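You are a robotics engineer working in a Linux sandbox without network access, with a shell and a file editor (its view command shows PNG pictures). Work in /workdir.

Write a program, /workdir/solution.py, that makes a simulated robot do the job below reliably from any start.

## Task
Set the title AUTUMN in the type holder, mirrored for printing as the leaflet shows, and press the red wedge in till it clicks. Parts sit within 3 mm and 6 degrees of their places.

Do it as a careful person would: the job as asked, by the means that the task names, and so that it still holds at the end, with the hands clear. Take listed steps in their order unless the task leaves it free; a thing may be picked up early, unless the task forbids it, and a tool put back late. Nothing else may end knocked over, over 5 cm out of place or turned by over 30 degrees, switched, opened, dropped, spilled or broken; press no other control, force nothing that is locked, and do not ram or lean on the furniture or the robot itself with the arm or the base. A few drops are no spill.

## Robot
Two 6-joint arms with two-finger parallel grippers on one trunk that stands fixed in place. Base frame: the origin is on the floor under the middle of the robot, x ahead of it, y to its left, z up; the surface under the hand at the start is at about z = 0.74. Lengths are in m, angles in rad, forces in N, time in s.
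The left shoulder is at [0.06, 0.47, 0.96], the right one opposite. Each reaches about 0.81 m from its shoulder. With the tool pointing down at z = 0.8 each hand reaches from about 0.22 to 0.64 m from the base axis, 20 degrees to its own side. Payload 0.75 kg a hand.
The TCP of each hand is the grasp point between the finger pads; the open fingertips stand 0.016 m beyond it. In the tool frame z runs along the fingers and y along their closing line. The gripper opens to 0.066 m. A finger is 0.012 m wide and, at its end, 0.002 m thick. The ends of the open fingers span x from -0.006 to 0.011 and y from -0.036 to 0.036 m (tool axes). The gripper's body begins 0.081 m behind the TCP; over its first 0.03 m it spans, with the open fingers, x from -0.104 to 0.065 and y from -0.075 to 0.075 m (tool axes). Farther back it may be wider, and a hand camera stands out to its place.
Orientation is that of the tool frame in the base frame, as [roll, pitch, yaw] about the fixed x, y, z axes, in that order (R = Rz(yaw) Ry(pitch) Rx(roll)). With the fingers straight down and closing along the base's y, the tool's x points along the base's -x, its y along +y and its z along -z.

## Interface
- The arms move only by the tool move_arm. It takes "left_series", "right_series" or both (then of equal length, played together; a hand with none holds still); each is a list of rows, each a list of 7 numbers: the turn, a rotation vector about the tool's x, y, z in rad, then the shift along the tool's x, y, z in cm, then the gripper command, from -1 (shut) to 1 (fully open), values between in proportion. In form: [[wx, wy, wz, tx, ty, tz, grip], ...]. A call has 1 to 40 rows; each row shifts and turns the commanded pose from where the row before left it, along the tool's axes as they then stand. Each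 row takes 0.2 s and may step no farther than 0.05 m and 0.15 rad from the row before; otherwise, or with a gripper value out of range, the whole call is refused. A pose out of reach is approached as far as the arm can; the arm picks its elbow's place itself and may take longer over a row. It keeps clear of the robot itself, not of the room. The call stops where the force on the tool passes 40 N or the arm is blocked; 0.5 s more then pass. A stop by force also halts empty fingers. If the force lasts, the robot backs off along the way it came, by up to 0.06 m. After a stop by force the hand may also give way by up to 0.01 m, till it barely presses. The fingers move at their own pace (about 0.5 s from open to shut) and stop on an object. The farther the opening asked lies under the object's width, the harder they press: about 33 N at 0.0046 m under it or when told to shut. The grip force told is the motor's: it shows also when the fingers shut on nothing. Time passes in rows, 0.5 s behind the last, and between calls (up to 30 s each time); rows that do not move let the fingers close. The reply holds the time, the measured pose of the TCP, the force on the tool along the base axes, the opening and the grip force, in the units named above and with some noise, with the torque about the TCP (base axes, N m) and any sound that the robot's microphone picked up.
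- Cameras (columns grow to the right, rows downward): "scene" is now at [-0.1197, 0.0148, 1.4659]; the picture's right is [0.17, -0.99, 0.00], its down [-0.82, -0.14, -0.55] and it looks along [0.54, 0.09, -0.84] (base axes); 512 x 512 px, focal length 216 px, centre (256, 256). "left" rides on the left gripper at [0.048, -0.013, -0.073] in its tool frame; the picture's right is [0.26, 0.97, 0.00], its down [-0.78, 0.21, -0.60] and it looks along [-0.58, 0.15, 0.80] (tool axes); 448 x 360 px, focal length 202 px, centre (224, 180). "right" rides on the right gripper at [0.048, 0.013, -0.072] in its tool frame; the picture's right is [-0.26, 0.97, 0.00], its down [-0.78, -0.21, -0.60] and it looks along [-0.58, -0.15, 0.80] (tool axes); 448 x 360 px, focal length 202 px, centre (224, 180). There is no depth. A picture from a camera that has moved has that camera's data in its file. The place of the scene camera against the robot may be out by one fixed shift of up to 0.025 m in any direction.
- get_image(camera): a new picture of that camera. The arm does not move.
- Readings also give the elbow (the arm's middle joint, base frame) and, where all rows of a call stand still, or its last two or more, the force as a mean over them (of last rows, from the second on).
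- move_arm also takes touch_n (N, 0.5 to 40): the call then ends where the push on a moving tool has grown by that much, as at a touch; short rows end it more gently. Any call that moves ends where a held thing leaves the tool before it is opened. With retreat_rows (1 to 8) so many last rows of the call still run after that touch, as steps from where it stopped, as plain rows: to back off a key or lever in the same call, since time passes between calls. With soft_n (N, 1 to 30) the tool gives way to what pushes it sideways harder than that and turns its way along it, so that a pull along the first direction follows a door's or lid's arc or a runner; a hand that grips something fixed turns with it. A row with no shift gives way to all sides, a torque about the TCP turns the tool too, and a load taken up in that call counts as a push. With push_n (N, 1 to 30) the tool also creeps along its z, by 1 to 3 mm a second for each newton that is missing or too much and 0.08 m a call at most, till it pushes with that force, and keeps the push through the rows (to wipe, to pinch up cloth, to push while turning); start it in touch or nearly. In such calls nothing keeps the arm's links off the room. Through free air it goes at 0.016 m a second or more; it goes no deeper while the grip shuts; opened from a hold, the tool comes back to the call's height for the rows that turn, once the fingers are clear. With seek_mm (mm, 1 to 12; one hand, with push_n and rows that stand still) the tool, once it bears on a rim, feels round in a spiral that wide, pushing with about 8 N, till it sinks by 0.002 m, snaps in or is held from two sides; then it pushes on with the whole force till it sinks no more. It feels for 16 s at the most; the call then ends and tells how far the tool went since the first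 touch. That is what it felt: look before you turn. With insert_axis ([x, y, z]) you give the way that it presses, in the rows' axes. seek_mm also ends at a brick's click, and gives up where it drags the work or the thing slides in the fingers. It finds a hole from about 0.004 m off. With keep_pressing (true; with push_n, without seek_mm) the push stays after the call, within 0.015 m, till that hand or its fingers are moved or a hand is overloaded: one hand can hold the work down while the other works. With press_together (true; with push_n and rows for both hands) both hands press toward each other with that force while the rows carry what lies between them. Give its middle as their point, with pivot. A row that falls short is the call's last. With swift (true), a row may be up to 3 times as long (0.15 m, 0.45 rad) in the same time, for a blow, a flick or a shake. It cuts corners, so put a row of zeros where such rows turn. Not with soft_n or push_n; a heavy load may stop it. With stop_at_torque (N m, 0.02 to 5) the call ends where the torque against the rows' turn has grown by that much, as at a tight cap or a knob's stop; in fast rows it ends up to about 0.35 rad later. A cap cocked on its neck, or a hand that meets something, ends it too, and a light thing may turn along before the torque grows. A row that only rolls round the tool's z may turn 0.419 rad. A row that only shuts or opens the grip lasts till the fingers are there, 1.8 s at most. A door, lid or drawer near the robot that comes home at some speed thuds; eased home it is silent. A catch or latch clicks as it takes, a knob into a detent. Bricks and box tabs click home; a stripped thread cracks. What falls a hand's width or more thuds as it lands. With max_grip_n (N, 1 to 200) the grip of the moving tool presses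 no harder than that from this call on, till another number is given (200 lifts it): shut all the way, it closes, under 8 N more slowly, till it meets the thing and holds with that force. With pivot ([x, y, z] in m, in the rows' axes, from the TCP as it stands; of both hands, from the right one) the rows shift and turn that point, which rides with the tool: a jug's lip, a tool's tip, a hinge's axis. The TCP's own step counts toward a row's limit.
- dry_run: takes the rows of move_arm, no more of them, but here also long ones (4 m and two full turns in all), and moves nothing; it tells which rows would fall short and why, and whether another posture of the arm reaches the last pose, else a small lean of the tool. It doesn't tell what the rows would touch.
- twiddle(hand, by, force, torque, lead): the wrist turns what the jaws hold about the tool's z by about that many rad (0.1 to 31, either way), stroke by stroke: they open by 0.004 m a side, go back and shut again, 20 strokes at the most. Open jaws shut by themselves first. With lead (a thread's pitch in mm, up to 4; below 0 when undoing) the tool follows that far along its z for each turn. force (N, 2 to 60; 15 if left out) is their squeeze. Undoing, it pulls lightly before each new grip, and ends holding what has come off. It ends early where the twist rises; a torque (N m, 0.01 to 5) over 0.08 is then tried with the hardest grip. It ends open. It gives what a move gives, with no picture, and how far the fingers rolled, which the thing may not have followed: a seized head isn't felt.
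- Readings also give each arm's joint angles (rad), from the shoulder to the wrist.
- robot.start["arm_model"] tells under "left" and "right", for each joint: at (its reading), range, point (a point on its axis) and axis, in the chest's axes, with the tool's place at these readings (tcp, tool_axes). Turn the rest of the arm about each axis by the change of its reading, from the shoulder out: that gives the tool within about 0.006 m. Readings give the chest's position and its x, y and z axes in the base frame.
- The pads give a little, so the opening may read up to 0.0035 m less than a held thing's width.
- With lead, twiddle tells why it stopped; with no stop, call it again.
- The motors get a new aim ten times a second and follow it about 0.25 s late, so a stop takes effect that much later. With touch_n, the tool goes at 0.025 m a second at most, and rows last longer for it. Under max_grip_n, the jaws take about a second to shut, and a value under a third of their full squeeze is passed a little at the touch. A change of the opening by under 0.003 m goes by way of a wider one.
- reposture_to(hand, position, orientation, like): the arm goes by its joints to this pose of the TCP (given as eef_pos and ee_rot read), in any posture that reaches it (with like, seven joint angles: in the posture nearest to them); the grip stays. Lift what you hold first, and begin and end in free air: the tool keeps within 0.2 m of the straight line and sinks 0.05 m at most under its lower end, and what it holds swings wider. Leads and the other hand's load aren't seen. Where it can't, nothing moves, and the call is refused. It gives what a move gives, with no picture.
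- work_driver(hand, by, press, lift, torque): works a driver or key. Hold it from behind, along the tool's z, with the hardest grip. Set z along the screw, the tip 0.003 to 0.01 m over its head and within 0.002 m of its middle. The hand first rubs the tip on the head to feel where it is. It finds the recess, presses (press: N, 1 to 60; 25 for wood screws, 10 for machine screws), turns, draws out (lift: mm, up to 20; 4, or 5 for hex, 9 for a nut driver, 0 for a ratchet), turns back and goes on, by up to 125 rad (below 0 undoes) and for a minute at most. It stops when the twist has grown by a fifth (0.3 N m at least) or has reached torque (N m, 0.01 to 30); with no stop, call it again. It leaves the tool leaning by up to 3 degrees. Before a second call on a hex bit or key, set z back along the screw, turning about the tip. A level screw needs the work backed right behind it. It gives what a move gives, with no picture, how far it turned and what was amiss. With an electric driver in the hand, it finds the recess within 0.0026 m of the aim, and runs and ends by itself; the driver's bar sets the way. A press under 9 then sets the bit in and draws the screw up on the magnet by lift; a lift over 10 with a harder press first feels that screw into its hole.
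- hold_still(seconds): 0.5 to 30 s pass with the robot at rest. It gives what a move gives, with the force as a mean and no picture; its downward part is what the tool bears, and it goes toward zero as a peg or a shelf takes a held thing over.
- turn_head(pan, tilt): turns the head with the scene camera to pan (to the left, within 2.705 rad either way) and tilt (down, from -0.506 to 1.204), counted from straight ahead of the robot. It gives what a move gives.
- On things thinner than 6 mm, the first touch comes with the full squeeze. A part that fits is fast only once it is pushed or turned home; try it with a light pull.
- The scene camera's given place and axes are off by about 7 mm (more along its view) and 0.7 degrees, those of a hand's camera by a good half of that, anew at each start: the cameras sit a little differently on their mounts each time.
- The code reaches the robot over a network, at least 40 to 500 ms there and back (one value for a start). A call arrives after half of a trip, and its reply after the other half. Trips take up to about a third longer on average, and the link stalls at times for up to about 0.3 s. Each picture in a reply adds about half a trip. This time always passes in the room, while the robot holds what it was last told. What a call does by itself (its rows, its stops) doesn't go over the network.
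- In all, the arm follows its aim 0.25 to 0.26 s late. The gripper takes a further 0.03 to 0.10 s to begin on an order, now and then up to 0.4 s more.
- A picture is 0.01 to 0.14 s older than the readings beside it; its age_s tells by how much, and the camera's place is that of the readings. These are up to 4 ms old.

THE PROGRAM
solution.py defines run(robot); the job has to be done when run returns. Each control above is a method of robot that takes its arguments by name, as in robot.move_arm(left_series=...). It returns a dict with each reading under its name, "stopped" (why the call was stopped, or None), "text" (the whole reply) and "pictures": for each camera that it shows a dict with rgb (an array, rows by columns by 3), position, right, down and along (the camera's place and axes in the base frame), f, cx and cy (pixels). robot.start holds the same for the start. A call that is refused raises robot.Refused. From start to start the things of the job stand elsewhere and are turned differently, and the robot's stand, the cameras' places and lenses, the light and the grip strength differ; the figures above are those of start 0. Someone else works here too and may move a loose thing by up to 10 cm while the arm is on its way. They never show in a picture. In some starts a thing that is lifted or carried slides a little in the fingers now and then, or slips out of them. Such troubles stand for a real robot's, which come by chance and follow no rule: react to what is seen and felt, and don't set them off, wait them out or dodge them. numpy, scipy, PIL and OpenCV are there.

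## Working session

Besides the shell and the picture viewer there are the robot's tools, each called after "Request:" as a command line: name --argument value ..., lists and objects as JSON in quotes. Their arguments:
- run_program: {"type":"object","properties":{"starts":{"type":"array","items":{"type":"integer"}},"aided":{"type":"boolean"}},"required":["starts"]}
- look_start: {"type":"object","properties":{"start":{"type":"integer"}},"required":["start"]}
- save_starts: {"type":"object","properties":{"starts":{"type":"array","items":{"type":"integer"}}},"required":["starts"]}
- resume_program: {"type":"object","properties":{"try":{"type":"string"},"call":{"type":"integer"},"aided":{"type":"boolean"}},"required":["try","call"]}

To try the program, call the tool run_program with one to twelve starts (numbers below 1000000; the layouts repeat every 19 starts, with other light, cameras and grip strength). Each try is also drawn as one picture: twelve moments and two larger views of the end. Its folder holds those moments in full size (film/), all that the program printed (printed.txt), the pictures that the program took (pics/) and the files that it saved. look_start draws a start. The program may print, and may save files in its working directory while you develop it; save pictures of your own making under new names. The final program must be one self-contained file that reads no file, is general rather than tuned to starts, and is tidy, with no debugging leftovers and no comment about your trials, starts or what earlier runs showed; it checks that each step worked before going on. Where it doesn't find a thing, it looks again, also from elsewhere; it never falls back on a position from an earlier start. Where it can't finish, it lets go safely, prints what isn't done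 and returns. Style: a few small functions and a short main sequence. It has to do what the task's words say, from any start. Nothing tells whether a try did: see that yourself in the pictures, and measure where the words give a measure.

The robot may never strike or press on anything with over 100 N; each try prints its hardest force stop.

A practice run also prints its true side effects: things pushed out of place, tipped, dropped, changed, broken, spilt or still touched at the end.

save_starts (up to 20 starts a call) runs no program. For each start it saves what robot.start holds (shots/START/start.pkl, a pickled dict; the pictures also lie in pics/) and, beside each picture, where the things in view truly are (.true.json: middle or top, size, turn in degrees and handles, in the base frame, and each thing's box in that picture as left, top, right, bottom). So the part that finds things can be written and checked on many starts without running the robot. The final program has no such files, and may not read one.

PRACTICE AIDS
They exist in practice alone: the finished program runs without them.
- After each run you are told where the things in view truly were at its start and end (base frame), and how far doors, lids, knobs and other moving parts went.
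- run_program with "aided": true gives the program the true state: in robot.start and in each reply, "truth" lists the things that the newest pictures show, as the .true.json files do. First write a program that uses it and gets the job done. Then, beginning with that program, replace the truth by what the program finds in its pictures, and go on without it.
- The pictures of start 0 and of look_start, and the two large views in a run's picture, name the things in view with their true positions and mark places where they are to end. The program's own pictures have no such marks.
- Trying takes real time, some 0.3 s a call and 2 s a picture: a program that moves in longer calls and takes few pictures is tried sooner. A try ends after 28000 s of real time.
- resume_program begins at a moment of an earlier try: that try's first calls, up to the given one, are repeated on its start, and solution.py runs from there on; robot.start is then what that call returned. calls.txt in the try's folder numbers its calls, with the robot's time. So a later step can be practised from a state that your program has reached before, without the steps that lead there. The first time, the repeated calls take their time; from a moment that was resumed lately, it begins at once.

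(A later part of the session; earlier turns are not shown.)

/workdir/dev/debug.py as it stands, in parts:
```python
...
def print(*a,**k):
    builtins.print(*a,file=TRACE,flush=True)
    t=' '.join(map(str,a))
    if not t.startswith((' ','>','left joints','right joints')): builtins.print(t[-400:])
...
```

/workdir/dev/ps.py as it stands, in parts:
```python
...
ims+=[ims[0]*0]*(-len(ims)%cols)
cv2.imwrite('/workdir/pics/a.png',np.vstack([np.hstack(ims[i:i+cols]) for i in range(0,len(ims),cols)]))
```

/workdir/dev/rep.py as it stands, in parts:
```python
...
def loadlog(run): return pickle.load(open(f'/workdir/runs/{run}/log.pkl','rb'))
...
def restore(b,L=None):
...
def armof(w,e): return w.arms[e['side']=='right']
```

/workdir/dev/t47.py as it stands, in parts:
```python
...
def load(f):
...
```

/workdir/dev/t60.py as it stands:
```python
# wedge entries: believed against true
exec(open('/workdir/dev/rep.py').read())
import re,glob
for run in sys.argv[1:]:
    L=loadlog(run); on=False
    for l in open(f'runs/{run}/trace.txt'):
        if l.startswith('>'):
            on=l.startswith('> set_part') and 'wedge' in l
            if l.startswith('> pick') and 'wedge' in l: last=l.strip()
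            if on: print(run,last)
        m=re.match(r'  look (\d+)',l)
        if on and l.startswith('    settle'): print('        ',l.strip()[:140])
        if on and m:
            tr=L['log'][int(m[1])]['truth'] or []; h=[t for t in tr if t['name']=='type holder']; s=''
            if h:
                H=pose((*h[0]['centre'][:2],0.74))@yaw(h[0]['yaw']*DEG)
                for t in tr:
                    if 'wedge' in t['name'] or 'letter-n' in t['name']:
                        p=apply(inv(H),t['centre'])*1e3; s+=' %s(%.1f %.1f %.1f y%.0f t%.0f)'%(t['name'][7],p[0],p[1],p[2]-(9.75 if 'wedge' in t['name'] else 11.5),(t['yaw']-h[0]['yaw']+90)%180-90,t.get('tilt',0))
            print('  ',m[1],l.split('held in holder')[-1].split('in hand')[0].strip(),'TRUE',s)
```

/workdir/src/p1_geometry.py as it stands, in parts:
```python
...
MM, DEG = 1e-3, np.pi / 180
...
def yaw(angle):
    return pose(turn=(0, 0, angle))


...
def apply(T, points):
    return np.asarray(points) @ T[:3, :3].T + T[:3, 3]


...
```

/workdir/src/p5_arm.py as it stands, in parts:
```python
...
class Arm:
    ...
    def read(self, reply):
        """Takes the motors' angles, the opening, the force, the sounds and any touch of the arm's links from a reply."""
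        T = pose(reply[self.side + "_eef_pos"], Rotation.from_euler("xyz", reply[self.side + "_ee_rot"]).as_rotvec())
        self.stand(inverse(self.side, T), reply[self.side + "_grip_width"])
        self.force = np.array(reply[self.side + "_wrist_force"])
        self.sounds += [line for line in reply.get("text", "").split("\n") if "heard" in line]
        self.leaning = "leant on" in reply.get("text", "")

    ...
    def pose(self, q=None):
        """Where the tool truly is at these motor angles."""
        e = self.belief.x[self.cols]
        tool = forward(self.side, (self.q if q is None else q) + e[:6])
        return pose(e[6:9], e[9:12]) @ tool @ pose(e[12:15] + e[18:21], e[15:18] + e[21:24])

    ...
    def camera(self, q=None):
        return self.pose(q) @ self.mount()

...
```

```bash
cd /workdir; python dev/t60.py 030_start655802 2>&1 | grep -v "^         settle [0-9]* *\(FAIL\)\? *from \[[^ ]* [^ ]* -\?[0-3]\.[0-9] " | awk '/TRUE/{k++} {print}' | cut -c1-180 | head -140
```

```text
030_start655802 > pick call 289  wedge left lean 40 open 46
030_start655802 > pick call 289  wedge left lean 40 open 46
         settle 3  from [-0.1 -1.7 7.6 -4.0 -0.3 0.5] to [1.4 0.6 0.7 -0.7 0.6 -1.1] F [-13.2   7.5   2. ]
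   69 [-72.9 0.5 42.2 -1.2 -7.0 -1.2] TRUE  n(-54.1 0.2 14.5 y0 t0)  (-75.2 0.8 41.3 y-1 t1)
         settle 2  from [4.1 0.5 14.9 -1.2 -7.0 -1.2] to [-0.3 0.2 -0.6 0.5 -1.0 0.1] F [ 2.3 -2.1  1. ]
   70 [-76.9 0.3 27.2 0.3 -0.9 -0.1] TRUE  n(-54.1 0.2 14.5 y0 t0)  (-78.2 -0.5 26.3 y0 t6)
         settle 4 FAIL from [-0.1 0.1 5.2 0.4 -0.5 -0.1] to [2.5 1.7 4.0 0.7 -1.4 -0.0] F [-6.9  4.2 10.8]
   71 [-74.7 1.7 23.1 0.5 -1.4 0.0] TRUE  n(-54.1 0.2 14.5 y1 t0)  (-75.3 1.8 22.3 y0 t5)
   72 [-78.1 -0.4 27.7 -0.2 0.2 -0.3] TRUE  n(-53.1 0.3 14.5 y1 t0)  (-78.2 -0.5 26.3 y0 t6)
         settle 4 FAIL from [0.1 -0.7 6.2 0.1 -0.3 -0.1] to [-0.8 -0.6 4.1 -0.5 -0.5 0.4] F [-8.6  6.1 13.3]
   73 [-77.8 -0.8 23.6 -0.7 -0.1 0.4] TRUE  n(-53.1 0.3 14.5 y1 t0)  (-78.1 -1.5 22.3 y1 t6)
   74 [-88.5 -2.1 29.2 -1.2 -1.7 -0.2] TRUE  n(-53.1 0.3 14.5 y1 t0)  (-77.1 -1.4 28.3 y0 t5)
         settle 3 FAIL from [-3.9 2.2 5.6 0.6 -1.1 0.6] to [-3.2 1.4 4.9 0.3 -1.6 0.5] F [-2.8 11.  13.2]
   75 [-72.4 -4.0 24.7 0.2 -1.9 2.1] TRUE  n(-51.2 0.5 14.5 y0 t1)  (-71.9 -4.3 23.3 y1 t5)
   76 [-77.8 1.2 27.8 1.3 0.2 0.2] TRUE  n(-53.3 1.4 14.5 y-1 t0)  (-78.4 1.2 26.3 y0 t7)
         settle 4 FAIL from [-0.3 0.9 5.6 1.1 0.2 0.1] to [0.6 1.3 3.4 1.2 -0.4 0.1] F [ 7.8 -2.4 11.9]
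   77 [-76.6 0.9 22.6 1.2 0.2 0.1] TRUE  n(-53.3 0.4 14.5 y0 t0)  (-77.4 -0.1 21.3 y0 t7)
         settle 6 FAIL from [0.5 2.7 -4.4 1.1 -0.1 -0.1] to [-0.9 0.4 -2.1 0.1 0.2 0.4] F [-6.2  3.4  1. ]
   78 [-77.9 0.9 25.2 -0.0 0.8 -0.4] TRUE  n(-54.1 0.2 14.5 y-1 t0)  (-78.3 1.5 24.3 y-1 t7)
         settle 4 FAIL from [0.5 -2.5 5.7 -1.0 0.1 -0.3] to [0.6 -0.9 4.8 -1.3 -0.3 0.2] F [-9.9  8.5 14.6]
   79 [-76.6 -0.2 24.0 -1.5 0.4 -0.1] TRUE  n(-54.1 0.2 14.5 y-1 t0)  (-77.2 0.6 22.3 y-1 t5)
   80 [-76.1 -0.1 27.0 -0.8 1.5 -0.4] TRUE  n(-54.1 0.2 14.5 y-1 t0)  (-76.2 0.7 25.3 y-1 t6)
         settle 4 FAIL from [0.4 -0.4 5.4 -0.7 1.4 -0.0] to [0.8 -0.5 4.5 -1.7 0.8 0.3] F [-12.3   9.6  10.5]
   81 [-76.7 -0.5 23.9 -1.8 1.9 0.3] TRUE  n(-54.1 0.2 14.5 y-1 t0)  (-77.2 -0.4 22.3 y0 t5)
   82 [-78.3 1.4 27.3 -1.4 2.4 -0.5] TRUE  n(-54.1 0.2 14.5 y-2 t0)  (-78.3 1.5 26.3 y-1 t5)
         settle 4 FAIL from [-1.4 1.3 5.7 -1.1 2.2 0.2] to [-0.1 1.6 4.3 -1.2 1.4 0.1] F [-11.2   6.9   9.7]
   83 [-75.5 1.7 23.5 -1.4 -2.6 0.0] TRUE  n(-54.1 0.2 14.5 y-2 t0)  (-77.3 1.6 22.3 y0 t4)
030_start655802 > pick call 492  wedge left lean -40 open 46
030_start655802 > pick call 492  wedge left lean -40 open 46
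         settle 1  from [1.0 -1.2 6.4 -0.2 0.1 -0.1] to [-0.1 0.3 0.8 0.2 0.3 0.3] F [ 2.9 -2.8  1.7]
   116 [-77.3 0.1 42.5 -0.0 0.2 0.2] TRUE  n(-54.1 0.2 14.5 y-2 t0)  (-77.2 -0.4 42.3 y-1 t1)
         settle 1  from [-0.3 0.1 15.2 -0.0 0.2 0.2] to [0.4 0.2 -0.0 0.1 0.1 -0.1] F [ 2.5 -1.5  2.6]
   117 [-77.1 0.1 27.2 0.1 0.2 -0.2] TRUE  n(-54.1 0.2 14.5 y-2 t0)  (-76.2 0.7 27.3 y-1 t1)
         settle 4 FAIL from [0.1 0.3 5.5 0.0 0.0 0.2] to [-0.3 0.9 3.0 -0.3 -0.6 0.4] F [-0.9  1.6  9.6]
   118 [-77.1 0.8 22.3 -0.3 -0.6 0.3] TRUE  n(-54.2 1.2 14.5 y-2 t4)  (-77.2 0.6 22.3 y-1 t1)
   119 [-78.3 -2.0 25.0 -0.4 -0.5 -0.2] TRUE  n(-55.1 0.2 14.5 y1 t1)  (-78.1 -1.5 24.3 y-1 t1)
         settle 4 FAIL from [-0.8 -0.3 5.5 0.2 -1.1 0.4] to [-0.8 1.2 3.8 0.2 -1.7 0.6] F [ 3.5 -0.1  9.7]
   120 [-77.7 1.2 23.0 -0.3 2.4 1.0] TRUE  n(-54.2 1.2 14.5 y0 t3)  (-77.3 1.6 22.3 y-1 t1)
         settle 3  from [-0.6 2.3 -4.0 -0.5 2.6 0.8] to [0.8 -0.2 -0.2 -0.0 1.8 0.2] F [15.8 -8.2 -6.9]
   121 [-76.9 -1.2 26.6 0.2 0.7 0.1] TRUE  n(-54.2 1.2 14.5 y-2 t0)  (-76.1 -1.3 26.3 y-1 t1)
         settle 4 FAIL from [0.6 -1.5 6.8 0.3 0.7 0.0] to [-1.0 -1.2 3.8 -0.2 0.3 0.3] F [ 3.1 -0.1  9.1]
   122 [-77.5 -1.8 23.2 -0.3 -1.3 0.2] TRUE  n(-54.2 1.2 14.5 y-2 t1)  (-77.1 -1.4 23.3 y-1 t2)
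   123 [-79.0 1.7 27.3 0.4 -0.9 0.0] TRUE  n(-54.2 1.2 14.5 y-1 t0)  (-78.3 1.5 27.3 y-1 t1)
   124 [-78.6 0.2 22.1 -0.6 -1.7 -0.1] TRUE  n(-54.2 1.2 14.5 y-1 t1)  (-78.2 0.5 21.3 y-1 t1)
         settle 6  from [-1.3 2.4 -5.1 -0.6 -1.8 -0.2] to [0.3 0.6 -0.8 0.3 0.8 0.1] F [15.8 -9.7 -5.2]
   125 [-76.5 -1.4 26.4 0.6 -0.0 0.1] TRUE  n(-54.1 0.2 14.5 y-1 t0)  (-75.1 -1.2 25.3 y-1 t1)
         settle 4 FAIL from [0.6 -1.9 6.7 0.7 -0.2 -0.0] to [-0.8 -1.0 4.3 -0.2 -0.9 1.1] F [-5.9  4.7 12.2]
   126 [-77.6 -1.5 23.5 -0.2 -0.8 1.0] TRUE  n(-53.1 0.3 14.5 y-1 t1)  (-77.2 -0.4 22.3 y0 t1)
   127 [-76.3 -0.0 26.7 1.3 -0.4 0.3] TRUE  n(-54.1 0.2 14.5 y0 t0)  (-75.2 0.8 26.3 y-1 t1)
         settle 4 FAIL from [0.6 -0.1 5.2 0.9 -0.0 0.4] to [-2.2 0.6 2.3 0.4 -0.2 1.2] F [-9.   5.8  8. ]
   128 [-79.3 0.2 21.8 0.5 -0.5 1.0] TRUE  n(-53.1 0.3 14.5 y0 t0)  (-78.2 0.5 21.3 y0 t1)
         settle 6  from [-1.4 -1.6 -5.4 0.5 -0.7 1.0] to [-0.8 -0.1 0.8 1.0 -0.7 0.2] F [ 5.4 -2.8 -2.8]
   129 [-78.5 1.3 28.0 1.1 -0.6 0.2] TRUE  n(-54.2 1.2 14.5 y-1 t0)  (-77.4 2.6 27.3 y-1 t1)
         settle 4 FAIL from [-0.5 1.9 6.6 0.9 -0.7 0.3] to [0.4 2.1 4.3 -0.0 -1.6 0.8] F [ 2.7  0.  13.9]
   130 [-76.8 1.9 23.7 -0.0 -1.4 0.8] TRUE  n(-54.2 1.2 14.5 y0 t0)  (-76.4 2.7 23.3 y0 t0)
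030_start655802 > pick call 662  wedge left lean 40 open 46
030_start655802 > pick call 662  wedge left lean 40 open 46
         settle 1  from [1.2 5.3 19.4 -0.3 1.0 0.2] to [-1.4 -1.0 -1.4 -0.3 0.8 0.1] F [-2.3  1.2  2.6]
   155 [-77.9 -0.8 40.7 -0.4 0.4 -0.0] TRUE  n(-53.2 1.3 14.5 y0 t0)  (-77.2 -0.4 39.3 y0 t1)
         settle 1  from [-0.9 -0.8 13.4 -0.4 0.4 -0.0] to [-0.3 -0.5 0.6 0.1 -0.2 0.1] F [-0.6  0.4  3.4]
   156 [-77.3 -0.5 27.8 0.1 -0.2 0.1] TRUE  n(-53.2 1.3 14.5 y0 t0)  (-76.2 -0.3 26.3 y0 t2)
         settle 2 FAIL from [-0.3 -0.2 6.0 0.4 -0.3 -0.1] to [0.3 1.0 5.6 -0.1 -1.2 0.7] F [-9.   6.2 13.5]
   157 [-76.9 0.6 25.1 -0.3 -1.2 0.6] TRUE  n(-53.2 1.3 14.5 y0 t0)  (-76.3 1.7 23.3 y0 t2)
   158 [-78.8 0.9 26.3 0.4 -0.6 -0.0] TRUE  n(-53.2 1.3 14.5 y0 t0)  (-78.3 1.5 24.3 y0 t2)
         settle 3 FAIL from [-0.8 -1.0 6.1 -0.1 -0.2 0.2] to [0.2 -0.9 5.1 -0.9 -0.7 1.0] F [-1.6  3.7 12.9]
   159 [-76.9 -0.9 24.6 -1.1 -0.6 1.0] TRUE  n(-53.2 1.3 14.5 y0 t0)  (-76.2 -0.3 23.3 y1 t1)
   160 [-77.6 -0.6 26.3 -0.2 -0.7 -0.2] TRUE  n(-53.2 1.3 14.5 y0 t0)  (-77.2 -0.4 24.3 y-1 t2)
         settle 3 FAIL from [-0.2 -1.8 5.7 -0.4 -0.3 0.0] to [1.8 -1.6 5.4 -1.0 -1.0 0.4] F [-5.6  4.9 13.1]
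   161 [-75.2 -2.0 24.6 -1.1 -1.3 0.5] TRUE  n(-53.2 1.3 14.5 y0 t0)  (-75.1 -1.2 23.3 y0 t2)
   162 [-77.6 1.6 28.0 0.1 0.4 -0.3] TRUE  n(-53.2 1.3 14.5 y0 t0)  (-76.4 2.7 27.3 y-1 t2)
         settle 4 FAIL from [-1.6 0.4 5.8 -0.1 0.5 -0.3] to [-0.8 2.4 4.2 -0.1 -0.5 -0.1] F [ 5.5 -1.6 14.2]
   163 [-77.7 2.1 23.6 -0.1 -0.6 -0.2] TRUE  n(-53.2 1.3 14.5 y0 t0)  (-77.4 2.6 22.3 y-1 t2)
   164 [-77.1 -0.7 27.4 -0.3 0.8 -0.6] TRUE  n(-54.1 0.2 14.5 y0 t0)  (-76.1 -1.3 26.3 y-1 t2)
         settle 4 FAIL from [-0.5 -1.9 5.6 -0.6 0.8 -0.3] to [0.3 -1.5 4.9 -1.8 -0.4 0.8] F [-10.4   7.8  15.6]
   165 [-76.8 -1.8 24.2 -1.9 -0.1 0.6] TRUE  n(-54.1 0.2 14.5 y0 t0)  (-76.0 -2.3 23.3 y1 t1)
   166 [-76.6 0.2 27.1 -0.5 -0.7 -0.3] TRUE  n(-54.1 0.2 14.5 y0 t0)  (-76.2 -0.3 26.3 y0 t2)
         settle 4 FAIL from [0.7 -0.6 6.4 -0.5 0.1 0.0] to [0.8 0.4 4.8 -1.1 -0.5 0.9] F [ 2.6  0.2 11.9]
   167 [-76.0 0.5 24.3 -1.1 -0.1 1.0] TRUE  n(-54.1 0.2 14.5 y0 t0)  (-75.2 -0.2 23.3 y1 t1)
   168 [-77.6 2.3 28.2 0.5 0.5 0.1] TRUE  n(-54.1 0.2 14.5 y0 t0)  (-77.3 1.6 27.3 y0 t2)
         settle 4 FAIL from [-1.3 1.3 6.5 0.7 0.4 0.1] to [-1.4 2.6 4.0 1.1 0.0 0.1] F [-1.6  1.4 10.4]
   169 [-78.3 2.5 23.2 1.1 0.2 -0.1] TRUE  n(-54.1 0.2 14.5 y0 t0)  (-77.3 1.6 22.3 y0 t3)
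030_start655802 > pick call 832  wedge left lean 35 open 46
030_start655802 > pick call 832  wedge left lean 35 open 46
         settle 1  from [1.9 -3.5 4.6 -2.0 -4.1 -1.1] to [1.7 -0.4 -1.6 0.5 -0.8 0.0] F [ 19.8 -11.9  -4.6]
   197 [-75.0 -0.3 40.4 0.1 -0.7 -0.1] TRUE  n(-54.1 0.2 14.5 y0 t0)  (-76.1 -1.3 39.3 y0 t4)
         settle 2  from [2.0 -0.3 13.1 0.1 -0.7 -0.1] to [-0.7 -0.1 -0.4 1.2 -0.3 0.0] F [15.6 -8.7 -3.2]
   198 [-77.7 0.0 26.7 1.1 -0.0 0.1] TRUE  n(-54.1 0.2 14.5 y0 t0)  (-78.2 -0.5 25.3 y0 t5)
         settle 4 FAIL from [0.1 -0.3 6.6 1.6 -0.5 0.3] to [0.7 0.5 5.0 1.2 -1.1 0.7] F [-4.2  3.4 10.6]
   199 [-76.2 0.6 24.4 1.2 -1.6 0.7] TRUE  n(-54.1 0.2 14.5 y0 t0)  (-77.2 -0.4 23.3 y1 t4)
   200 [-77.8 -0.9 27.9 -0.3 -0.5 -0.2] TRUE  n(-54.1 0.2 14.5 y0 t0)  (-78.1 -1.5 27.3 y0 t4)
         settle 3 FAIL from [-0.3 -0.6 5.2 -0.8 -0.7 0.2] to [1.0 0.8 4.5 -1.1 -1.5 1.1] F [ 8.2 -3.1 14.6]
   201 [-76.3 0.5 23.5 -1.3 -1.3 0.9] TRUE  n(-54.1 0.2 14.5 y0 t0)  (-77.2 0.6 23.3 y1 t3)
   202 [-77.4 -0.7 27.5 -0.3 0.8 0.1] TRUE  n(-54.1 0.2 14.5 y0 t0)  (-78.1 -1.5 26.3 y0 t5)
         settle 3 FAIL from [-0.5 -1.8 5.3 0.1 0.7 -0.2] to [0.1 -0.8 4.7 -0.3 -0.2 0.4] F [ 6.3 -1.1 12.1]
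   203 [-77.2 -0.9 23.9 -0.4 0.4 0.4] TRUE  n(-54.1 0.2 14.5 y0 t0)  (-77.1 -1.4 23.3 y1 t4)
   204 [-79.2 1.3 26.1 0.7 1.8 0.1] TRUE  n(-54.1 0.2 14.5 y0 t0)  (-79.2 0.5 25.3 y0 t5)
         settle 4 FAIL from [-1.6 0.5 5.9 0.7 1.4 -0.1] to [-1.5 1.9 4.5 0.2 0.9 0.7] F [-12.8   8.7  14.1]
   205 [-78.8 1.3 24.0 0.2 1.6 0.6] TRUE  n(-54.1 0.2 14.5 y0 t0)  (-79.2 0.5 23.3 y1 t4)
   206 [-77.5 -1.6 27.1 -0.6 2.1 0.0] TRUE  n(-54.1 0.2 14.5 y0 t0)  (-77.0 -2.4 26.3 y0 t4)
         settle 4 FAIL from [-0.2 -2.6 5.4 -0.9 2.2 -0.1] to [0.9 -1.0 4.6 -1.4 1.2 0.5] F [ 6.7 -3.2 13.3]
   207 [-75.1 -1.0 23.9 -1.4 -1.4 0.5] TRUE  n(-54.1 0.2 14.5 y0 t0)  (-76.1 -1.3 23.3 y0 t2)
   208 [-76.7 -0.5 26.1 -1.2 -0.8 -0.3] TRUE  n(-54.1 0.2 14.5 y0 t0)  (-77.2 -0.4 25.3 y0 t3)
         settle 4 FAIL from [-0.8 -1.4 5.0 -0.7 0.0 0.2] to [0.4 0.0 4.5 -1.2 -0.7 0.5] F [ 4.1 -0.4 11.8]
   209 [-76.8 -0.3 23.7 -1.4 -0.4 0.3] TRUE  n(-54.1 0.2 14.5 y0 t0)  (-77.2 -0.4 23.3 y0 t3)
   210 [-77.7 2.4 28.1 -0.5 0.4 0.2] TRUE  n(-54.1 0.2 14.5 y0 t0)  (-78.3 1.5 27.3 y0 t4)
         settle 4 FAIL from [-1.5 1.4 6.8 -0.5 0.6 0.1] to [0.9 1.8 3.7 -0.3 -0.4 -0.6] F [ 3.9 -2.   9.6]
   211 [-76.2 1.8 22.9 -0.3 0.4 -0.6] TRUE  n(-54.1 0.2 14.5 y0 t0)  (-76.3 1.7 22.3 y0 t4)
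030_start655802 > pick call 985  wedge left lean 40 open 46
030_start655802 > pick call 1003  wedge left lean -40 open 46
030_start655802 > pick call 1003  wedge left lean -40 open 46
         settle 1  from [1.3 0.2 10.2 -0.2 -1.4 0.8] to [0.3 0.1 0.3 0.6 -0.4 0.2] F [-1.1  1.2  2.3]
   233 [-77.1 -0.1 42.3 0.5 -0.5 0.2] TRUE  n(-54.1 0.2 14.5 y0 t0)  (-77.1 -1.4 42.3 y1 t1)
         settle 6  from [-0.1 -0.1 15.0 0.5 -0.5 0.2] to [-0.5 0.5 -0.2 0.8 -0.4 0.0] F [16.1 -8.  -3.7]
   234 [-78.5 0.5 26.2 0.7 0.0 0.1] TRUE  n(-54.1 -0.8 14.5 y0 t0)  (-77.2 -0.4 26.3 y1 t1)
         settle 4 FAIL from [-0.4 -0.1 6.5 0.7 -0.2 0.3] to [-3.1 1.5 2.6 0.1 -0.7 1.1] F [-9.4  7.8 12.6]
   235 [-79.9 1.4 22.6 0.3 -0.6 1.3] TRUE  n(-53.1 0.3 14.5 y1 t0)  (-79.2 0.5 22.3 y2 t2)
   236 [-78.4 -1.3 25.9 0.0 -0.6 -0.1] TRUE  n(-54.1 -0.8 14.5 y1 t0)  (-77.0 -2.4 25.3 y1 t1)
         settle 3 FAIL from [-1.9 -0.7 5.2 -0.5 -0.8 -0.1] to [-1.4 0.2 4.7 -0.7 -1.4 0.1] F [-4.2  4.6 12.2]
   237 [-78.3 -0.2 24.0 -0.7 -1.6 0.2] TRUE  n(-53.1 0.3 14.5 y-1 t2)  (-77.2 -0.4 23.3 y1 t0)
   238 [-77.9 -1.3 25.3 -0.3 -0.7 -0.2] TRUE  n(-53.1 -0.7 14.5 y0 t0)  (-76.0 -2.3 25.3 y0 t1)
         settle 2 FAIL from [-0.3 -1.7 6.5 -0.4 -0.8 -0.2] to [0.1 0.0 5.9 -0.4 -1.6 0.1] F [ 2.3  1.6 13.8]
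   239 [-77.1 0.2 25.1 -0.4 -1.8 0.1] TRUE  n(-53.1 0.3 14.5 y-1 t3)  (-75.2 -0.2 25.3 y1 t1)
   240 [-77.5 1.5 26.1 -0.2 -0.4 0.0] TRUE  n(-54.1 -0.8 14.5 y-1 t0)  (-76.2 0.7 26.3 y1 t1)
         settle 3 FAIL from [-0.3 0.9 7.0 -0.4 -0.4 -0.1] to [-1.3 1.4 3.9 -1.7 -1.1 0.5] F [-12.4   9.8  13.5]
   241 [-78.1 1.2 23.7 -1.8 -1.3 0.7] TRUE  n(-53.1 0.3 14.5 y0 t1)  (-77.2 0.6 23.3 y1 t1)
   242 [-76.7 -2.2 28.9 -1.0 -0.7 -0.3] TRUE  n(-53.0 -1.7 17.5 y0 t14)  (-76.0 -2.3 28.3 y0 t1)
         settle 4 FAIL from [-3.0 -2.0 5.6 -0.3 -0.4 -0.5] to [-2.3 -1.6 4.0 -0.6 -1.0 -0.2] F [ 6.  -0.7  9.1]
   243 [-79.7 -1.5 22.9 -0.8 -1.2 -0.3] TRUE  n(-54.0 -1.8 17.5 y0 t13)  (-78.1 -1.5 23.3 y0 t0)
         settle 3  from [-2.7 -0.6 -4.1 -0.8 -1.4 0.0] to [0.8 0.4 -0.1 0.6 0.2 -0.0] F [10.4 -6.   1.9]
   244 [-76.2 0.1 26.3 0.6 0.3 0.2] TRUE  n(-54.1 -0.8 15.5 y0 t4)  (-74.1 -1.2 26.3 y0 t2)
         settle 3 FAIL from [1.0 -0.0 6.9 0.7 0.1 0.6] to [1.1 0.0 6.2 -0.1 -0.2 0.7] F [-10.8   8.6  16. ]
   245 [-75.9 0.5 25.5 -0.1 -0.1 0.7] TRUE  n(-53.1 -0.7 15.5 y0 t5)  (-74.1 -1.2 26.3 y1 t1)
   246 [-77.6 1.3 25.8 1.1 1.3 -0.8] TRUE  n(-54.1 -0.8 14.5 y2 t0)  (-76.2 0.7 26.3 y-1 t3)
         settle 3 FAIL from [-0.8 1.3 6.4 0.6 1.5 0.0] to [-0.3 1.7 5.6 -0.3 0.7 0.7] F [-13.6  10.9  17. ]
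   247 [-77.4 1.5 25.0 -0.2 1.1 0.6] TRUE  n(-53.1 0.3 14.5 y2 t0)  (-76.2 0.7 25.3 y1 t2)
```

```bash
cd /workdir && python - <<'EOF'
exec(open('/workdir/dev/rep.py').read())
for run,n in (('030_start655802',73),('029_start2012',70),('029_start2012',71),('029_start2011',70)):
    L=loadlog(run); e=L['log'][n]; w=restore(e['before']); a=armof(w,e)
    print(run,'opening',a.opening,'q',a.q.round(3),'err',(w.belief.x[a.cols][:6]/DEG).round(1))
    for t in e['truth']:
        if any(k in t['name'] for k in ('wedge','holder','letter-n')): print('   ',t)
EOF
python dev/t60.py 029_start655802 | tail -22 | cut -c1-180; python dev/t60.py 028_start655802 | tail -22 | cut -c1-180
```

```text
030_start655802 opening 0.0283 q [0.567 1.101 0.798 0.621 0.979 1.773] err [ 0.5  0.2 -0.2 -1.9  0.4  3.5]
    {'name': 'type holder', 'centre': [0.539, -0.045, 0.753], 'size': [0.194, 0.06, 0.027], 'yaw': -94.0, 'tilt': 0, 'foot_top_z': [0.74, 0.767]}
    {'name': 'letter-n type block', 'centre': [0.543, 0.008, 0.766], 'size': [0.027, 0.03, 0.023], 'yaw': -93.0, 'tilt': 0, 'foot_top_z': [0.754, 0.777]}
    {'name': 'locking wedge', 'centre': [0.543, 0.033, 0.772], 'size': [0.014, 0.029, 0.02], 'yaw': 87.0, 'tilt': 6, 'foot_top_z': [0.762, 0.783]}
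029_start2012 opening 0.0281 q [0.519 1.074 0.876 0.846 0.966 1.589] err [ 0.6  0.1 -0.3 -2.   0.8  3. ]
    {'name': 'type holder', 'centre': [0.539, -0.045, 0.753], 'size': [0.194, 0.06, 0.027], 'yaw': -94.0, 'tilt': 0, 'foot_top_z': [0.74, 0.767]}
    {'name': 'letter-n type block', 'centre': [0.543, 0.01, 0.766], 'size': [0.027, 0.03, 0.023], 'yaw': -93.0, 'tilt': 0, 'foot_top_z': [0.754, 0.777]}
    {'name': 'locking wedge', 'centre': [0.545, 0.031, 0.778], 'size': [0.014, 0.029, 0.02], 'yaw': 86.0, 'tilt': 3, 'foot_top_z': [0.767, 0.788]}
029_start2012 opening 0.0281 q [0.523 1.097 0.843 0.805 0.987 1.624] err [ 0.6  0.1 -0.3 -2.   0.8  3. ]
    {'name': 'type holder', 'centre': [0.539, -0.045, 0.753], 'size': [0.194, 0.06, 0.027], 'yaw': -94.0, 'tilt': 0, 'foot_top_z': [0.74, 0.767]}
    {'name': 'letter-n type block', 'centre': [0.543, 0.008, 0.766], 'size': [0.027, 0.03, 0.023], 'yaw': -94.0, 'tilt': 0, 'foot_top_z': [0.754, 0.777]}
    {'name': 'locking wedge', 'centre': [0.543, 0.032, 0.769], 'size': [0.014, 0.029, 0.02], 'yaw': 86.0, 'tilt': 1, 'foot_top_z': [0.759, 0.779]}
029_start2011 opening 0.0281 q [ 0.686  0.951  0.957 -0.049  1.252 -0.777] err [-0.2  0.3 -0.5  2.3 -0.4  1.2]
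    {'name': 'type holder', 'centre': [0.507, 0.046, 0.753], 'size': [0.194, 0.06, 0.027], 'yaw': -82.0, 'tilt': 0, 'foot_top_z': [0.74, 0.767]}
    {'name': 'letter-n type block', 'centre': [0.501, 0.099, 0.766], 'size': [0.027, 0.03, 0.023], 'yaw': -82.0, 'tilt': 0, 'foot_top_z': [0.754, 0.777]}
    {'name': 'locking wedge', 'centre': [0.497, 0.122, 0.77], 'size': [0.014, 0.029, 0.02], 'yaw': -82.0, 'tilt': 1, 'foot_top_z': [0.76, 0.78]}
   258 [-77.1 -0.5 40.9 -0.2 0.0 -0.8] TRUE  n(-53.1 0.3 14.5 y0 t0)  (-76.1 -1.3 40.3 y0 t1)
         settle 2  from [-0.7 -1.5 13.7 -0.5 0.2 -0.8] to [-0.4 -0.5 0.3 -0.6 0.2 -0.1] F [-12.    6.8   3.2]
   259 [-77.0 0.6 27.5 -0.3 -0.1 -0.0] TRUE  n(-53.1 0.3 14.5 y0 t0)  (-75.2 -0.2 27.3 y0 t1)
         settle 6 FAIL from [-0.3 -0.0 2.2 -0.5 -0.0 -0.0] to [0.7 1.2 0.8 -0.5 -0.0 -0.3] F [-3.3  2.4  2. ]
         settle 3 FAIL from [1.6 2.8 6.7 -0.0 -0.3 -0.3] to [2.0 3.3 4.1 -0.1 -0.4 -0.2] F [-0.5  0.3  7.1]
   260 [-76.1 2.6 22.8 -0.7 -0.0 0.1] TRUE  n(-53.1 0.3 14.5 y0 t0)  (-74.3 1.8 23.3 y0 t0)
         settle 3  from [1.8 4.4 -0.3 -0.7 0.1 0.2] to [0.6 0.5 1.1 -0.5 0.0 -0.4] F [13.4 -8.2 -6.7]
   261 [-76.4 1.4 28.1 -0.1 0.0 -0.3] TRUE  n(-53.1 0.3 14.5 y0 t0)  (-74.2 0.8 28.3 y0 t1)
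         settle 2  from [0.8 1.2 2.8 -0.3 0.1 -0.3] to [0.3 -0.4 -0.3 -0.5 0.1 -0.0] F [11.5 -7.3 -4.8]
         settle 3 FAIL from [1.2 1.3 5.6 -0.0 -0.2 -0.0] to [1.0 1.1 3.6 -0.7 -0.2 0.3] F [-12.5   8.1   7.7]
   262 [-77.3 -0.3 22.9 -1.1 0.0 0.4] TRUE  n(-53.1 0.3 14.5 y0 t0)  (-75.1 -1.2 22.3 y0 t0)
         settle 4  from [-0.5 -1.3 -4.0 -1.6 0.2 0.6] to [-0.0 0.3 1.1 -0.6 -0.1 0.4] F [-1.8  1.5 -4.2]
   263 [-76.6 0.9 27.9 -0.4 -0.2 0.5] TRUE  n(-53.1 0.3 14.5 y0 t0)  (-74.2 -0.2 28.3 y0 t0)
         settle 2  from [0.1 1.1 2.7 -0.6 -0.1 0.5] to [0.3 0.2 0.1 0.1 -0.4 -0.2] F [13.  -7.4 -5.3]
         settle 3 FAIL from [1.2 1.8 6.0 0.6 -0.6 -0.2] to [1.1 1.3 3.6 -0.1 -1.0 0.4] F [-3.1  1.8  7.3]
   264 [-76.4 -0.9 23.0 -0.4 -0.8 0.3] TRUE  n(-53.1 0.3 14.5 y0 t0)  (-74.0 -2.2 23.3 y0 t1)
         settle 1  from [2.1 -2.9 -3.7 -0.7 -0.7 -0.3] to [0.3 -0.6 -1.0 -0.1 -0.1 -0.0] F [10.6 -4.8 -4.7]
   265 [-77.3 0.5 26.5 0.3 -0.5 -0.1] TRUE  n(-53.1 0.3 14.5 y0 t0)  (-75.2 -0.2 26.3 y0 t1)
         settle 1  from [0.7 -0.1 1.2 0.1 -0.4 -0.1] to [-0.5 -0.0 1.0 0.2 0.0 -0.2] F [-1.9  1.5 -3.9]
         settle 3  from [0.3 1.6 6.9 0.6 -0.2 -0.2] to [-0.3 0.6 1.5 0.4 0.1 0.3] F [-4.5  3.2  3.2]
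   266 [-79.3 -0.3 20.6 0.0 0.5 0.3] TRUE  n(-53.1 0.3 14.5 y0 t0)  (-77.1 -1.4 20.3 y0 t1)
         settle 5 FAIL from [-3.1 -0.3 3.6 0.0 0.5 0.3] to [-1.0 1.1 -0.3 0.0 -0.8 -0.1] F [ 6.1 -1.3  4.5]
         settle 3 FAIL from [-0.7 0.0 5.7 0.3 0.9 -0.0] to [2.1 0.4 3.5 0.5 0.2 0.3] F [-14.2  10.4  12.7]
   242 [-75.6 0.8 22.7 0.4 0.9 0.2] TRUE  n(-53.0 0.1 14.5 y0 t0)  (-75.1 1.4 22.3 y0 t7)
         settle 4  from [0.8 1.6 -4.4 0.2 0.8 0.4] to [0.3 0.6 1.5 0.3 1.0 0.2] F [13.1 -7.9 -4.8]
   243 [-76.4 -0.4 28.9 0.3 1.7 0.1] TRUE  n(-53.0 0.1 14.5 y0 t0)  (-76.1 0.3 28.3 y0 t7)
         settle 2  from [-0.1 0.8 3.6 0.3 1.7 0.1] to [-0.1 0.2 -0.1 0.7 1.1 0.0] F [13.4 -8.5 -3.6]
         settle 3 FAIL from [-0.1 0.2 5.9 0.7 1.1 0.0] to [0.8 1.4 3.8 1.5 -0.3 0.4] F [11.2 -5.8  3.2]
   244 [-75.6 0.1 23.2 1.5 0.7 0.5] TRUE  n(-53.0 0.1 14.5 y0 t0)  (-75.1 0.4 22.3 y0 t6)
         settle 5  from [2.2 -0.9 -3.9 1.7 0.5 0.8] to [-0.1 -0.3 -1.3 0.6 -0.3 0.1] F [-5.9  3.8  2.8]
   245 [-78.0 1.0 26.1 0.6 0.7 -0.1] TRUE  n(-53.0 0.1 14.5 y0 t0)  (-77.1 1.3 25.3 y0 t5)
         settle 0  from [-0.2 0.0 0.8 0.6 0.7 -0.1] to [-0.2 0.0 0.8 0.6 0.7 -0.1] F [-5.9  3.8  2.8]
         settle 3 FAIL from [-0.2 0.0 6.8 0.6 0.7 -0.1] to [1.9 1.4 4.2 0.5 0.0 0.2] F [-5.2  2.   8.8]
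   246 [-74.9 2.1 23.3 0.3 -3.6 0.1] TRUE  n(-53.0 0.1 14.5 y0 t0)  (-76.1 2.3 22.3 y0 t4)
028_start655802 > pick call 1143  wedge left lean -40 open 46
028_start655802 > pick call 1143  wedge left lean -40 open 46
         settle 1  from [-0.9 0.9 6.9 -0.5 0.6 0.3] to [-0.8 0.3 -2.0 0.1 -0.0 0.5] F [ 2.7 -2.2  1.6]
   264 [-77.7 0.1 40.0 -0.0 -0.5 0.3] TRUE  n(-53.0 0.1 14.5 y0 t0)  (-77.1 0.3 39.3 y-1 t1)
         settle 6 FAIL from [-0.7 0.1 12.7 -0.0 -0.5 0.3] to [-0.4 -1.2 -1.0 0.0 -0.7 -0.2] F [-12.8   7.    1.8]
   265 [-78.3 -1.0 25.9 -0.2 -0.9 -0.1] TRUE  n(-53.0 0.1 14.5 y0 t0)  (-77.0 -0.7 26.3 y-1 t1)
         settle 1  from [-1.3 -1.0 0.6 -0.2 -0.9 -0.1] to [0.3 -0.3 -0.1 -0.2 -1.3 0.1] F [-2.9  2.3  4. ]
         settle 3 FAIL from [0.3 -0.3 5.9 -0.2 -1.3 0.1] to [-0.9 1.8 0.7 -0.2 -1.7 0.4] F [-4.5  5.4  6.5]
   266 [-77.6 1.7 20.5 -0.3 -1.8 0.3] TRUE  n(-53.0 0.1 14.5 y0 t0)  (-76.1 1.3 20.3 y-1 t1)
         settle 5 FAIL from [-1.4 1.7 3.5 -0.3 -1.8 0.3] to [-1.2 1.3 0.2 0.5 -0.1 0.2] F [1.7 2.3 7.7]
```

```bash
cd /workdir && python - <<'EOF'
exec(open('/workdir/dev/rep.py').read())
np.set_printoptions(suppress=True,linewidth=200)
L=loadlog('030_start655802'); print(L.keys())
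for n in (70,71,73,77,79,81,83,118,120,122,124,126,128,130,157,159,161,163,165,167,169,199,201,203,205,207,209,211,235,237,239,241,243,245,247):
    e=L['log'][n]; w=restore(e['before']); a=armof(w,e)
    t=[t for t in e['truth'] if 'wedge' in t['name']][0]
    T=inv(w.holder.pose())@a.pose()
    print(n,a.q.round(3),'aim',a.aim.round(3),t['foot_top_z'],'tcp',(T[:3,3]*1e3).round(1),'lean %.1f'%np.degrees(np.arcsin(T[0,2])))
EOF
ls runs/030_start655802 | grep -v jpg; sed -n 375,385p runs/030_start655802/calls.txt | cut -c1-600; python - <<'EOF'
import pickle
s=pickle.load(open('/workdir/shots/0/start.pkl','rb'))
for j in s['arm_model']['left']['joints'] if 'joints' in s['arm_model']['left'] else [s['arm_model']['left']]: print(j)
EOF
```

```text
dict_keys(['log', 'table', 'moves', 'end'])
70 [0.566 1.093 0.803 0.623 0.975 1.76 ] aim [0.568 1.087 0.821 0.625 0.965 1.758] [0.765, 0.787] tcp [-87.9  -1.1  54.5] lean 33.3
71 [0.567 1.106 0.794 0.633 0.964 1.751] aim [0.568 1.124 0.821 0.623 0.953 1.758] [0.761, 0.783] tcp [-85.5   0.1  50.3] lean 33.8
73 [0.567 1.101 0.798 0.621 0.979 1.773] aim [0.568 1.113 0.832 0.618 0.958 1.758] [0.762, 0.783] tcp [-88.2  -1.7  50.7] lean 33.1
77 [0.572 1.154 0.689 0.585 1.015 1.772] aim [0.572 1.168 0.718 0.575 1.004 1.774] [0.76, 0.783] tcp [-86.5  -0.8  49.8] lean 32.5
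79 [0.566 1.159 0.681 0.611 1.044 1.789] aim [0.568 1.171 0.717 0.601 1.024 1.779] [0.762, 0.783] tcp [-86.6  -1.9  51.1] lean 33.4
81 [0.566 1.154 0.693 0.617 1.035 1.792] aim [0.571 1.156 0.738 0.611 1.007 1.777] [0.762, 0.783] tcp [-86.1  -1.3  50.6] lean 33.6
83 [0.559 1.147 0.718 0.65  1.01  1.755] aim [0.56  1.153 0.753 0.642 0.995 1.757] [0.762, 0.783] tcp [-86.9   0.6  50.2] lean 35.0
118 [ 0.544  1.158  0.709  0.776  1.027 -1.462] aim [ 0.548  1.175  0.735  0.771  1.012 -1.459] [0.762, 0.782] tcp [-87.9   1.9  49.7] lean 41.2
120 [ 0.539  1.149  0.735  0.803  1.01  -1.489] aim [ 0.546  1.167  0.756  0.793  1.001 -1.483] [0.762, 0.782] tcp [-88.7   2.1  50.2] lean 42.5
122 [ 0.536  1.141  0.757  0.831  1.01  -1.522] aim [ 0.541  1.156  0.784  0.833  0.991 -1.534] [0.762, 0.783] tcp [-89.   -0.3  49.8] lean 43.6
124 [ 0.535  1.16   0.719  0.811  1.03  -1.493] aim [ 0.537  1.173  0.735  0.816  1.017 -1.502] [0.761, 0.781] tcp [-89.4   1.6  48.7] lean 42.9
126 [ 0.547  1.139  0.745  0.78   1.006 -1.459] aim [ 0.553  1.163  0.765  0.771  0.992 -1.467] [0.762, 0.782] tcp [-88.   -0.2  50.5] lean 41.7
128 [ 0.547  1.136  0.753  0.772  0.994 -1.464] aim [ 0.553  1.151  0.775  0.778  0.977 -1.479] [0.761, 0.781] tcp [-89.2   1.2  48.7] lean 41.0
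130 [ 0.541  1.161  0.706  0.791  1.022 -1.463] aim [ 0.544  1.181  0.744  0.782  0.995 -1.476] [0.763, 0.782] tcp [-87.    3.   50.4] lean 42.4
157 [0.529 1.119 0.832 0.834 0.946 1.574] aim [0.529 1.139 0.853 0.827 0.927 1.562] [0.763, 0.784] tcp [-89.4   0.2  47.7] lean 41.8
159 [0.532 1.12  0.824 0.817 0.956 1.602] aim [0.535 1.144 0.853 0.81  0.933 1.584] [0.763, 0.783] tcp [-89.2  -1.4  47.7] lean 41.1
161 [0.532 1.127 0.813 0.823 0.967 1.593] aim [0.534 1.149 0.841 0.821 0.944 1.572] [0.763, 0.783] tcp [-87.7  -2.   47.6] lean 41.6
163 [0.529 1.137 0.789 0.804 0.974 1.591] aim [0.53  1.161 0.825 0.795 0.953 1.591] [0.762, 0.783] tcp [-90.1   1.7  46.9] lean 41.0
165 [0.534 1.121 0.818 0.806 0.968 1.622] aim [0.538 1.142 0.856 0.798 0.938 1.6  ] [0.763, 0.783] tcp [-88.9  -1.7  47.5] lean 40.8
167 [0.537 1.117 0.824 0.801 0.95  1.62 ] aim [0.539 1.14  0.851 0.798 0.931 1.6  ] [0.763, 0.783] tcp [-88.3  -0.1  47.5] lean 40.6
169 [0.535 1.107 0.848 0.802 0.926 1.574] aim [0.534 1.126 0.873 0.804 0.907 1.574] [0.761, 0.782] tcp [-90.5   1.3  46.7] lean 40.4
199 [0.577 1.117 0.753 0.573 0.994 1.792] aim [0.582 1.135 0.769 0.564 0.974 1.795] [0.762, 0.784] tcp [-88.1  -0.8  48.9] lean 31.4
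201 [0.571 1.151 0.686 0.575 1.05  1.826] aim [0.578 1.17  0.716 0.565 1.028 1.816] [0.762, 0.783] tcp [-87.9   0.4  48.4] lean 31.6
203 [0.577 1.133 0.717 0.561 1.03  1.814] aim [0.584 1.153 0.732 0.548 1.014 1.817] [0.762, 0.783] tcp [-88.4  -1.5  48.5] lean 30.9
205 [0.574 1.129 0.726 0.563 1.016 1.807] aim [0.578 1.15  0.75  0.552 0.993 1.804] [0.762, 0.784] tcp [-89.6   0.9  48.4] lean 31.0
207 [0.57  1.144 0.706 0.595 1.038 1.803] aim [0.575 1.166 0.73  0.581 1.016 1.799] [0.762, 0.783] tcp [-87.2  -1.4  48.2] lean 32.4
209 [0.572 1.146 0.696 0.576 1.043 1.814] aim [0.579 1.16  0.73  0.566 1.016 1.811] [0.762, 0.783] tcp [-88.2  -0.4  48.3] lean 31.6
211 [0.571 1.15  0.694 0.581 1.034 1.786] aim [0.573 1.162 0.727 0.574 1.013 1.795] [0.761, 0.783] tcp [-87.7   1.1  47.1] lean 31.9
235 [ 0.558  1.134  0.743  0.727  0.994 -1.436] aim [ 0.568  1.163  0.758  0.712  0.975 -1.433] [0.762, 0.782] tcp [-87.2   2.   48.1] lean 39.2
237 [ 0.55   1.155  0.705  0.755  1.033 -1.452] aim [ 0.562  1.183  0.725  0.744  1.012 -1.444] [0.764, 0.783] tcp [-85.8   1.3  49.8] lean 41.0
239 [ 0.552  1.155  0.702  0.759  1.032 -1.453] aim [ 0.566  1.18   0.726  0.749  1.013 -1.445] [0.765, 0.785] tcp [-84.4   1.   50.8] lean 41.4
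241 [ 0.548  1.176  0.663  0.749  1.056 -1.417] aim [ 0.559  1.191  0.701  0.737  1.022 -1.426] [0.763, 0.783] tcp [-85.4   3.   48.8] lean 40.7
243 [ 0.55   1.151  0.714  0.752  1.035 -1.457] aim [ 0.578  1.179  0.728  0.747  1.024 -1.455] [0.763, 0.782] tcp [-86.5  -0.4  49. ] lean 40.8
245 [ 0.562  1.15   0.699  0.724  1.025 -1.42 ] aim [ 0.577  1.174  0.733  0.714  0.996 -1.434] [0.766, 0.786] tcp [-82.5   0.8  51.2] lean 39.6
247 [ 0.561  1.163  0.671  0.704  1.042 -1.398] aim [ 0.569  1.184  0.707  0.69   1.008 -1.401] [0.764, 0.785] tcp [-83.5   2.6  50.7] lean 38.6
calls.txt
film
film.png
log.pkl
map.png
pics
printed.txt
solution.py
trace.txt
375 659.3 s move_arm
376 660.1 s move_arm
377 660.9 s move_arm
378 661.9 s move_arm
379 662.6 s move_arm
380 664.0 s move_arm
381 665.2 s move_arm
382 666.4 s move_arm
383 667.6 s move_arm
384 667.7 s get_image
385 669.8 s move_arm
{'at': [1.05174, 0.24592, 0.0, 1.19258, 0.00105, 1.71863, 1.0479], 'range': [[-3.05433, 3.05433], [-1.81514, 1.22173], [0.0, 0.0], [0.03491, 3.10669], [-3.05433, 3.05433], [-1.8326, 2.19911], [-3.05433, 3.05433]], 'point': [[0.06, 0.47, -0.048], [0.06, 0.47, 0.0], [0.06, 0.47, 0.0], [0.1249, 0.3565, 0.2765], [0.2232, 0.1843, 0.3029], [0.2724, 0.0983, 0.3161], [0.2715, 0.0996, 0.2113]], 'axis': [[0.0, 0.0, -1.0], [0.8683, 0.4961, 0.0], [0.0, 0.0, 0.0], [0.8683, 0.4961, 0.0], [-0.4918, 0.8607, -0.1319], [0.8683, 0.496, -0.001], [0.0086, -0.013, 0.9999]], 'slides': [False, False, False, False, False, False, False], 'tcp': [0.2708, 0.1009, 0.1163], 'tool_axes': [[-1.0, 0.0031, 0.0078], [0.0032, 0.9999, 0.013], [-0.0078, 0.013, -0.9999]]}
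```

```bash
cd /workdir && python - <<'EOF'
exec(open('/workdir/dev/rep.py').read())
np.set_printoptions(suppress=True,linewidth=200)
L=loadlog('029_start2025'); ims=[]
for n in range(67,82):
    e=L['log'][n]; tr=e['truth']; h=[t for t in tr if t['name']=='type holder'][0]
    H=pose((*h['centre'][:2],0.74))@yaw(h['yaw']*DEG); s=''
    for t in tr:
        if 'wedge' in t['name'] or 'letter-n' in t['name'] or 'letter-m' in t['name']:
            p=apply(inv(H),t['centre'])*1e3; s+=' %s(%.1f %.1f %.1f y%.0f t%.0f %s)'%(t['name'][7],p[0],p[1],p[2],(t['yaw']-h['yaw']+90)%180-90,t.get('tilt',0),t['foot_top_z'])
    print(n,h['centre'],h['yaw'],s)
    if n in (69,71,72,73,75,76):
        w=restore(e['before']); a=armof(w,e); p=apply(inv(a.camera()),apply(H,(-0.074,0,0.03))); u,v=int(e['cx']+e['f']*p[0]/p[2]),int(e['cy']+e['f']*p[1]/p[2])
        im=cv2.imdecode(e['png'],1)[...,::-1]; im=cv2.copyMakeBorder((255*(im/255.)**0.6).astype(np.uint8),60,60,60,60,0)
        im=cv2.resize(im[v+10:v+110,u+10:u+110],None,fx=6,fy=6,interpolation=cv2.INTER_CUBIC); cv2.putText(im,str(n),(4,30),0,1,(0,255,255),2); ims.append(im)
cv2.imwrite('pics/a.png',np.vstack([np.hstack(ims[:3]),np.hstack(ims[3:])]))
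EOF
```

```text
67 [0.52, 0.04, 0.753] -81.0  m(-24.3 -0.2 26.0 y0 t0 [0.754, 0.777]) n(-53.8 -0.6 26.0 y0 t0 [0.754, 0.777])  (-74.8 0.7 37.0 y0 t1 [0.767, 0.788])
68 [0.52, 0.04, 0.753] -81.0  m(-24.3 -0.2 26.0 y0 t0 [0.754, 0.777]) n(-53.8 -0.6 26.0 y0 t0 [0.754, 0.777])  (-73.8 0.6 32.0 y0 t1 [0.762, 0.782])
69 [0.52, 0.04, 0.753] -81.0  m(-24.3 -0.2 26.0 y0 t0 [0.754, 0.777]) n(-53.8 -0.6 26.0 y0 t0 [0.754, 0.777])  (-75.6 1.9 28.0 y-1 t21 [0.754, 0.783])
70 [0.52, 0.04, 0.753] -81.0  m(-24.3 -0.2 26.0 y0 t0 [0.754, 0.777]) n(-53.8 -0.6 26.0 y0 t0 [0.754, 0.777])  (-75.6 1.9 28.0 y-1 t21 [0.754, 0.783])
71 [0.52, 0.04, 0.753] -81.0  m(-24.3 -0.2 26.0 y0 t0 [0.754, 0.777]) n(-53.8 -0.6 26.0 y0 t0 [0.754, 0.777])  (-75.6 1.9 28.0 y-1 t21 [0.754, 0.783])
72 [0.52, 0.04, 0.753] -81.0  m(-24.3 -0.2 26.0 y0 t0 [0.754, 0.777]) n(-53.8 -0.6 26.0 y0 t0 [0.754, 0.777])  (-75.6 1.9 28.0 y-1 t21 [0.754, 0.783])
73 [0.52, 0.04, 0.753] -81.0  m(-24.3 -0.2 26.0 y0 t0 [0.754, 0.777]) n(-53.8 -0.6 26.0 y0 t0 [0.754, 0.777])  (-73.7 1.5 28.0 y0 t21 [0.754, 0.783])
74 [0.52, 0.04, 0.753] -81.0  m(-24.3 -0.2 26.0 y0 t0 [0.754, 0.777]) n(-53.8 -0.6 26.0 y0 t0 [0.754, 0.777])  (-73.7 1.5 28.0 y0 t21 [0.754, 0.783])
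75 [0.52, 0.04, 0.753] -81.0  m(-24.3 -0.2 26.0 y0 t0 [0.754, 0.777]) n(-53.8 -0.6 26.0 y0 t0 [0.754, 0.777])  (-73.7 1.5 28.0 y0 t21 [0.754, 0.783])
76 [0.52, 0.04, 0.753] -81.0  m(-24.3 -0.2 26.0 y0 t0 [0.754, 0.777]) n(-53.8 -0.6 26.0 y0 t0 [0.754, 0.777])  (-74.0 -0.4 28.0 y0 t19 [0.754, 0.782])
77 [0.52, 0.04, 0.753] -81.0  m(-24.3 -0.2 26.0 y0 t0 [0.754, 0.777]) n(-53.8 -0.6 26.0 y0 t0 [0.754, 0.777])  (-74.0 -0.4 28.0 y0 t19 [0.754, 0.782])
78 [0.52, 0.04, 0.753] -81.0  m(-24.3 -0.2 26.0 y0 t0 [0.754, 0.777]) n(-53.8 -0.6 26.0 y0 t0 [0.754, 0.777])  (-73.8 0.6 28.0 y0 t20 [0.754, 0.782])
79 [0.52, 0.04, 0.753] -81.0  m(-24.3 -0.2 26.0 y0 t0 [0.754, 0.777]) n(-53.8 -0.6 26.0 y0 t0 [0.754, 0.777])  (-73.8 0.6 28.0 y0 t20 [0.754, 0.782])
80 [0.52, 0.04, 0.753] -81.0  m(-24.3 -0.2 26.0 y0 t0 [0.754, 0.777]) n(-53.8 -0.6 26.0 y0 t0 [0.754, 0.777])  (-73.8 0.6 28.0 y0 t20 [0.754, 0.782])
81 [0.52, 0.04, 0.753] -81.0  m(-24.3 -0.2 26.0 y0 t0 [0.754, 0.777]) n(-53.8 -0.6 26.0 y0 t0 [0.754, 0.777])  (-73.8 0.6 28.0 y0 t20 [0.754, 0.782])
```

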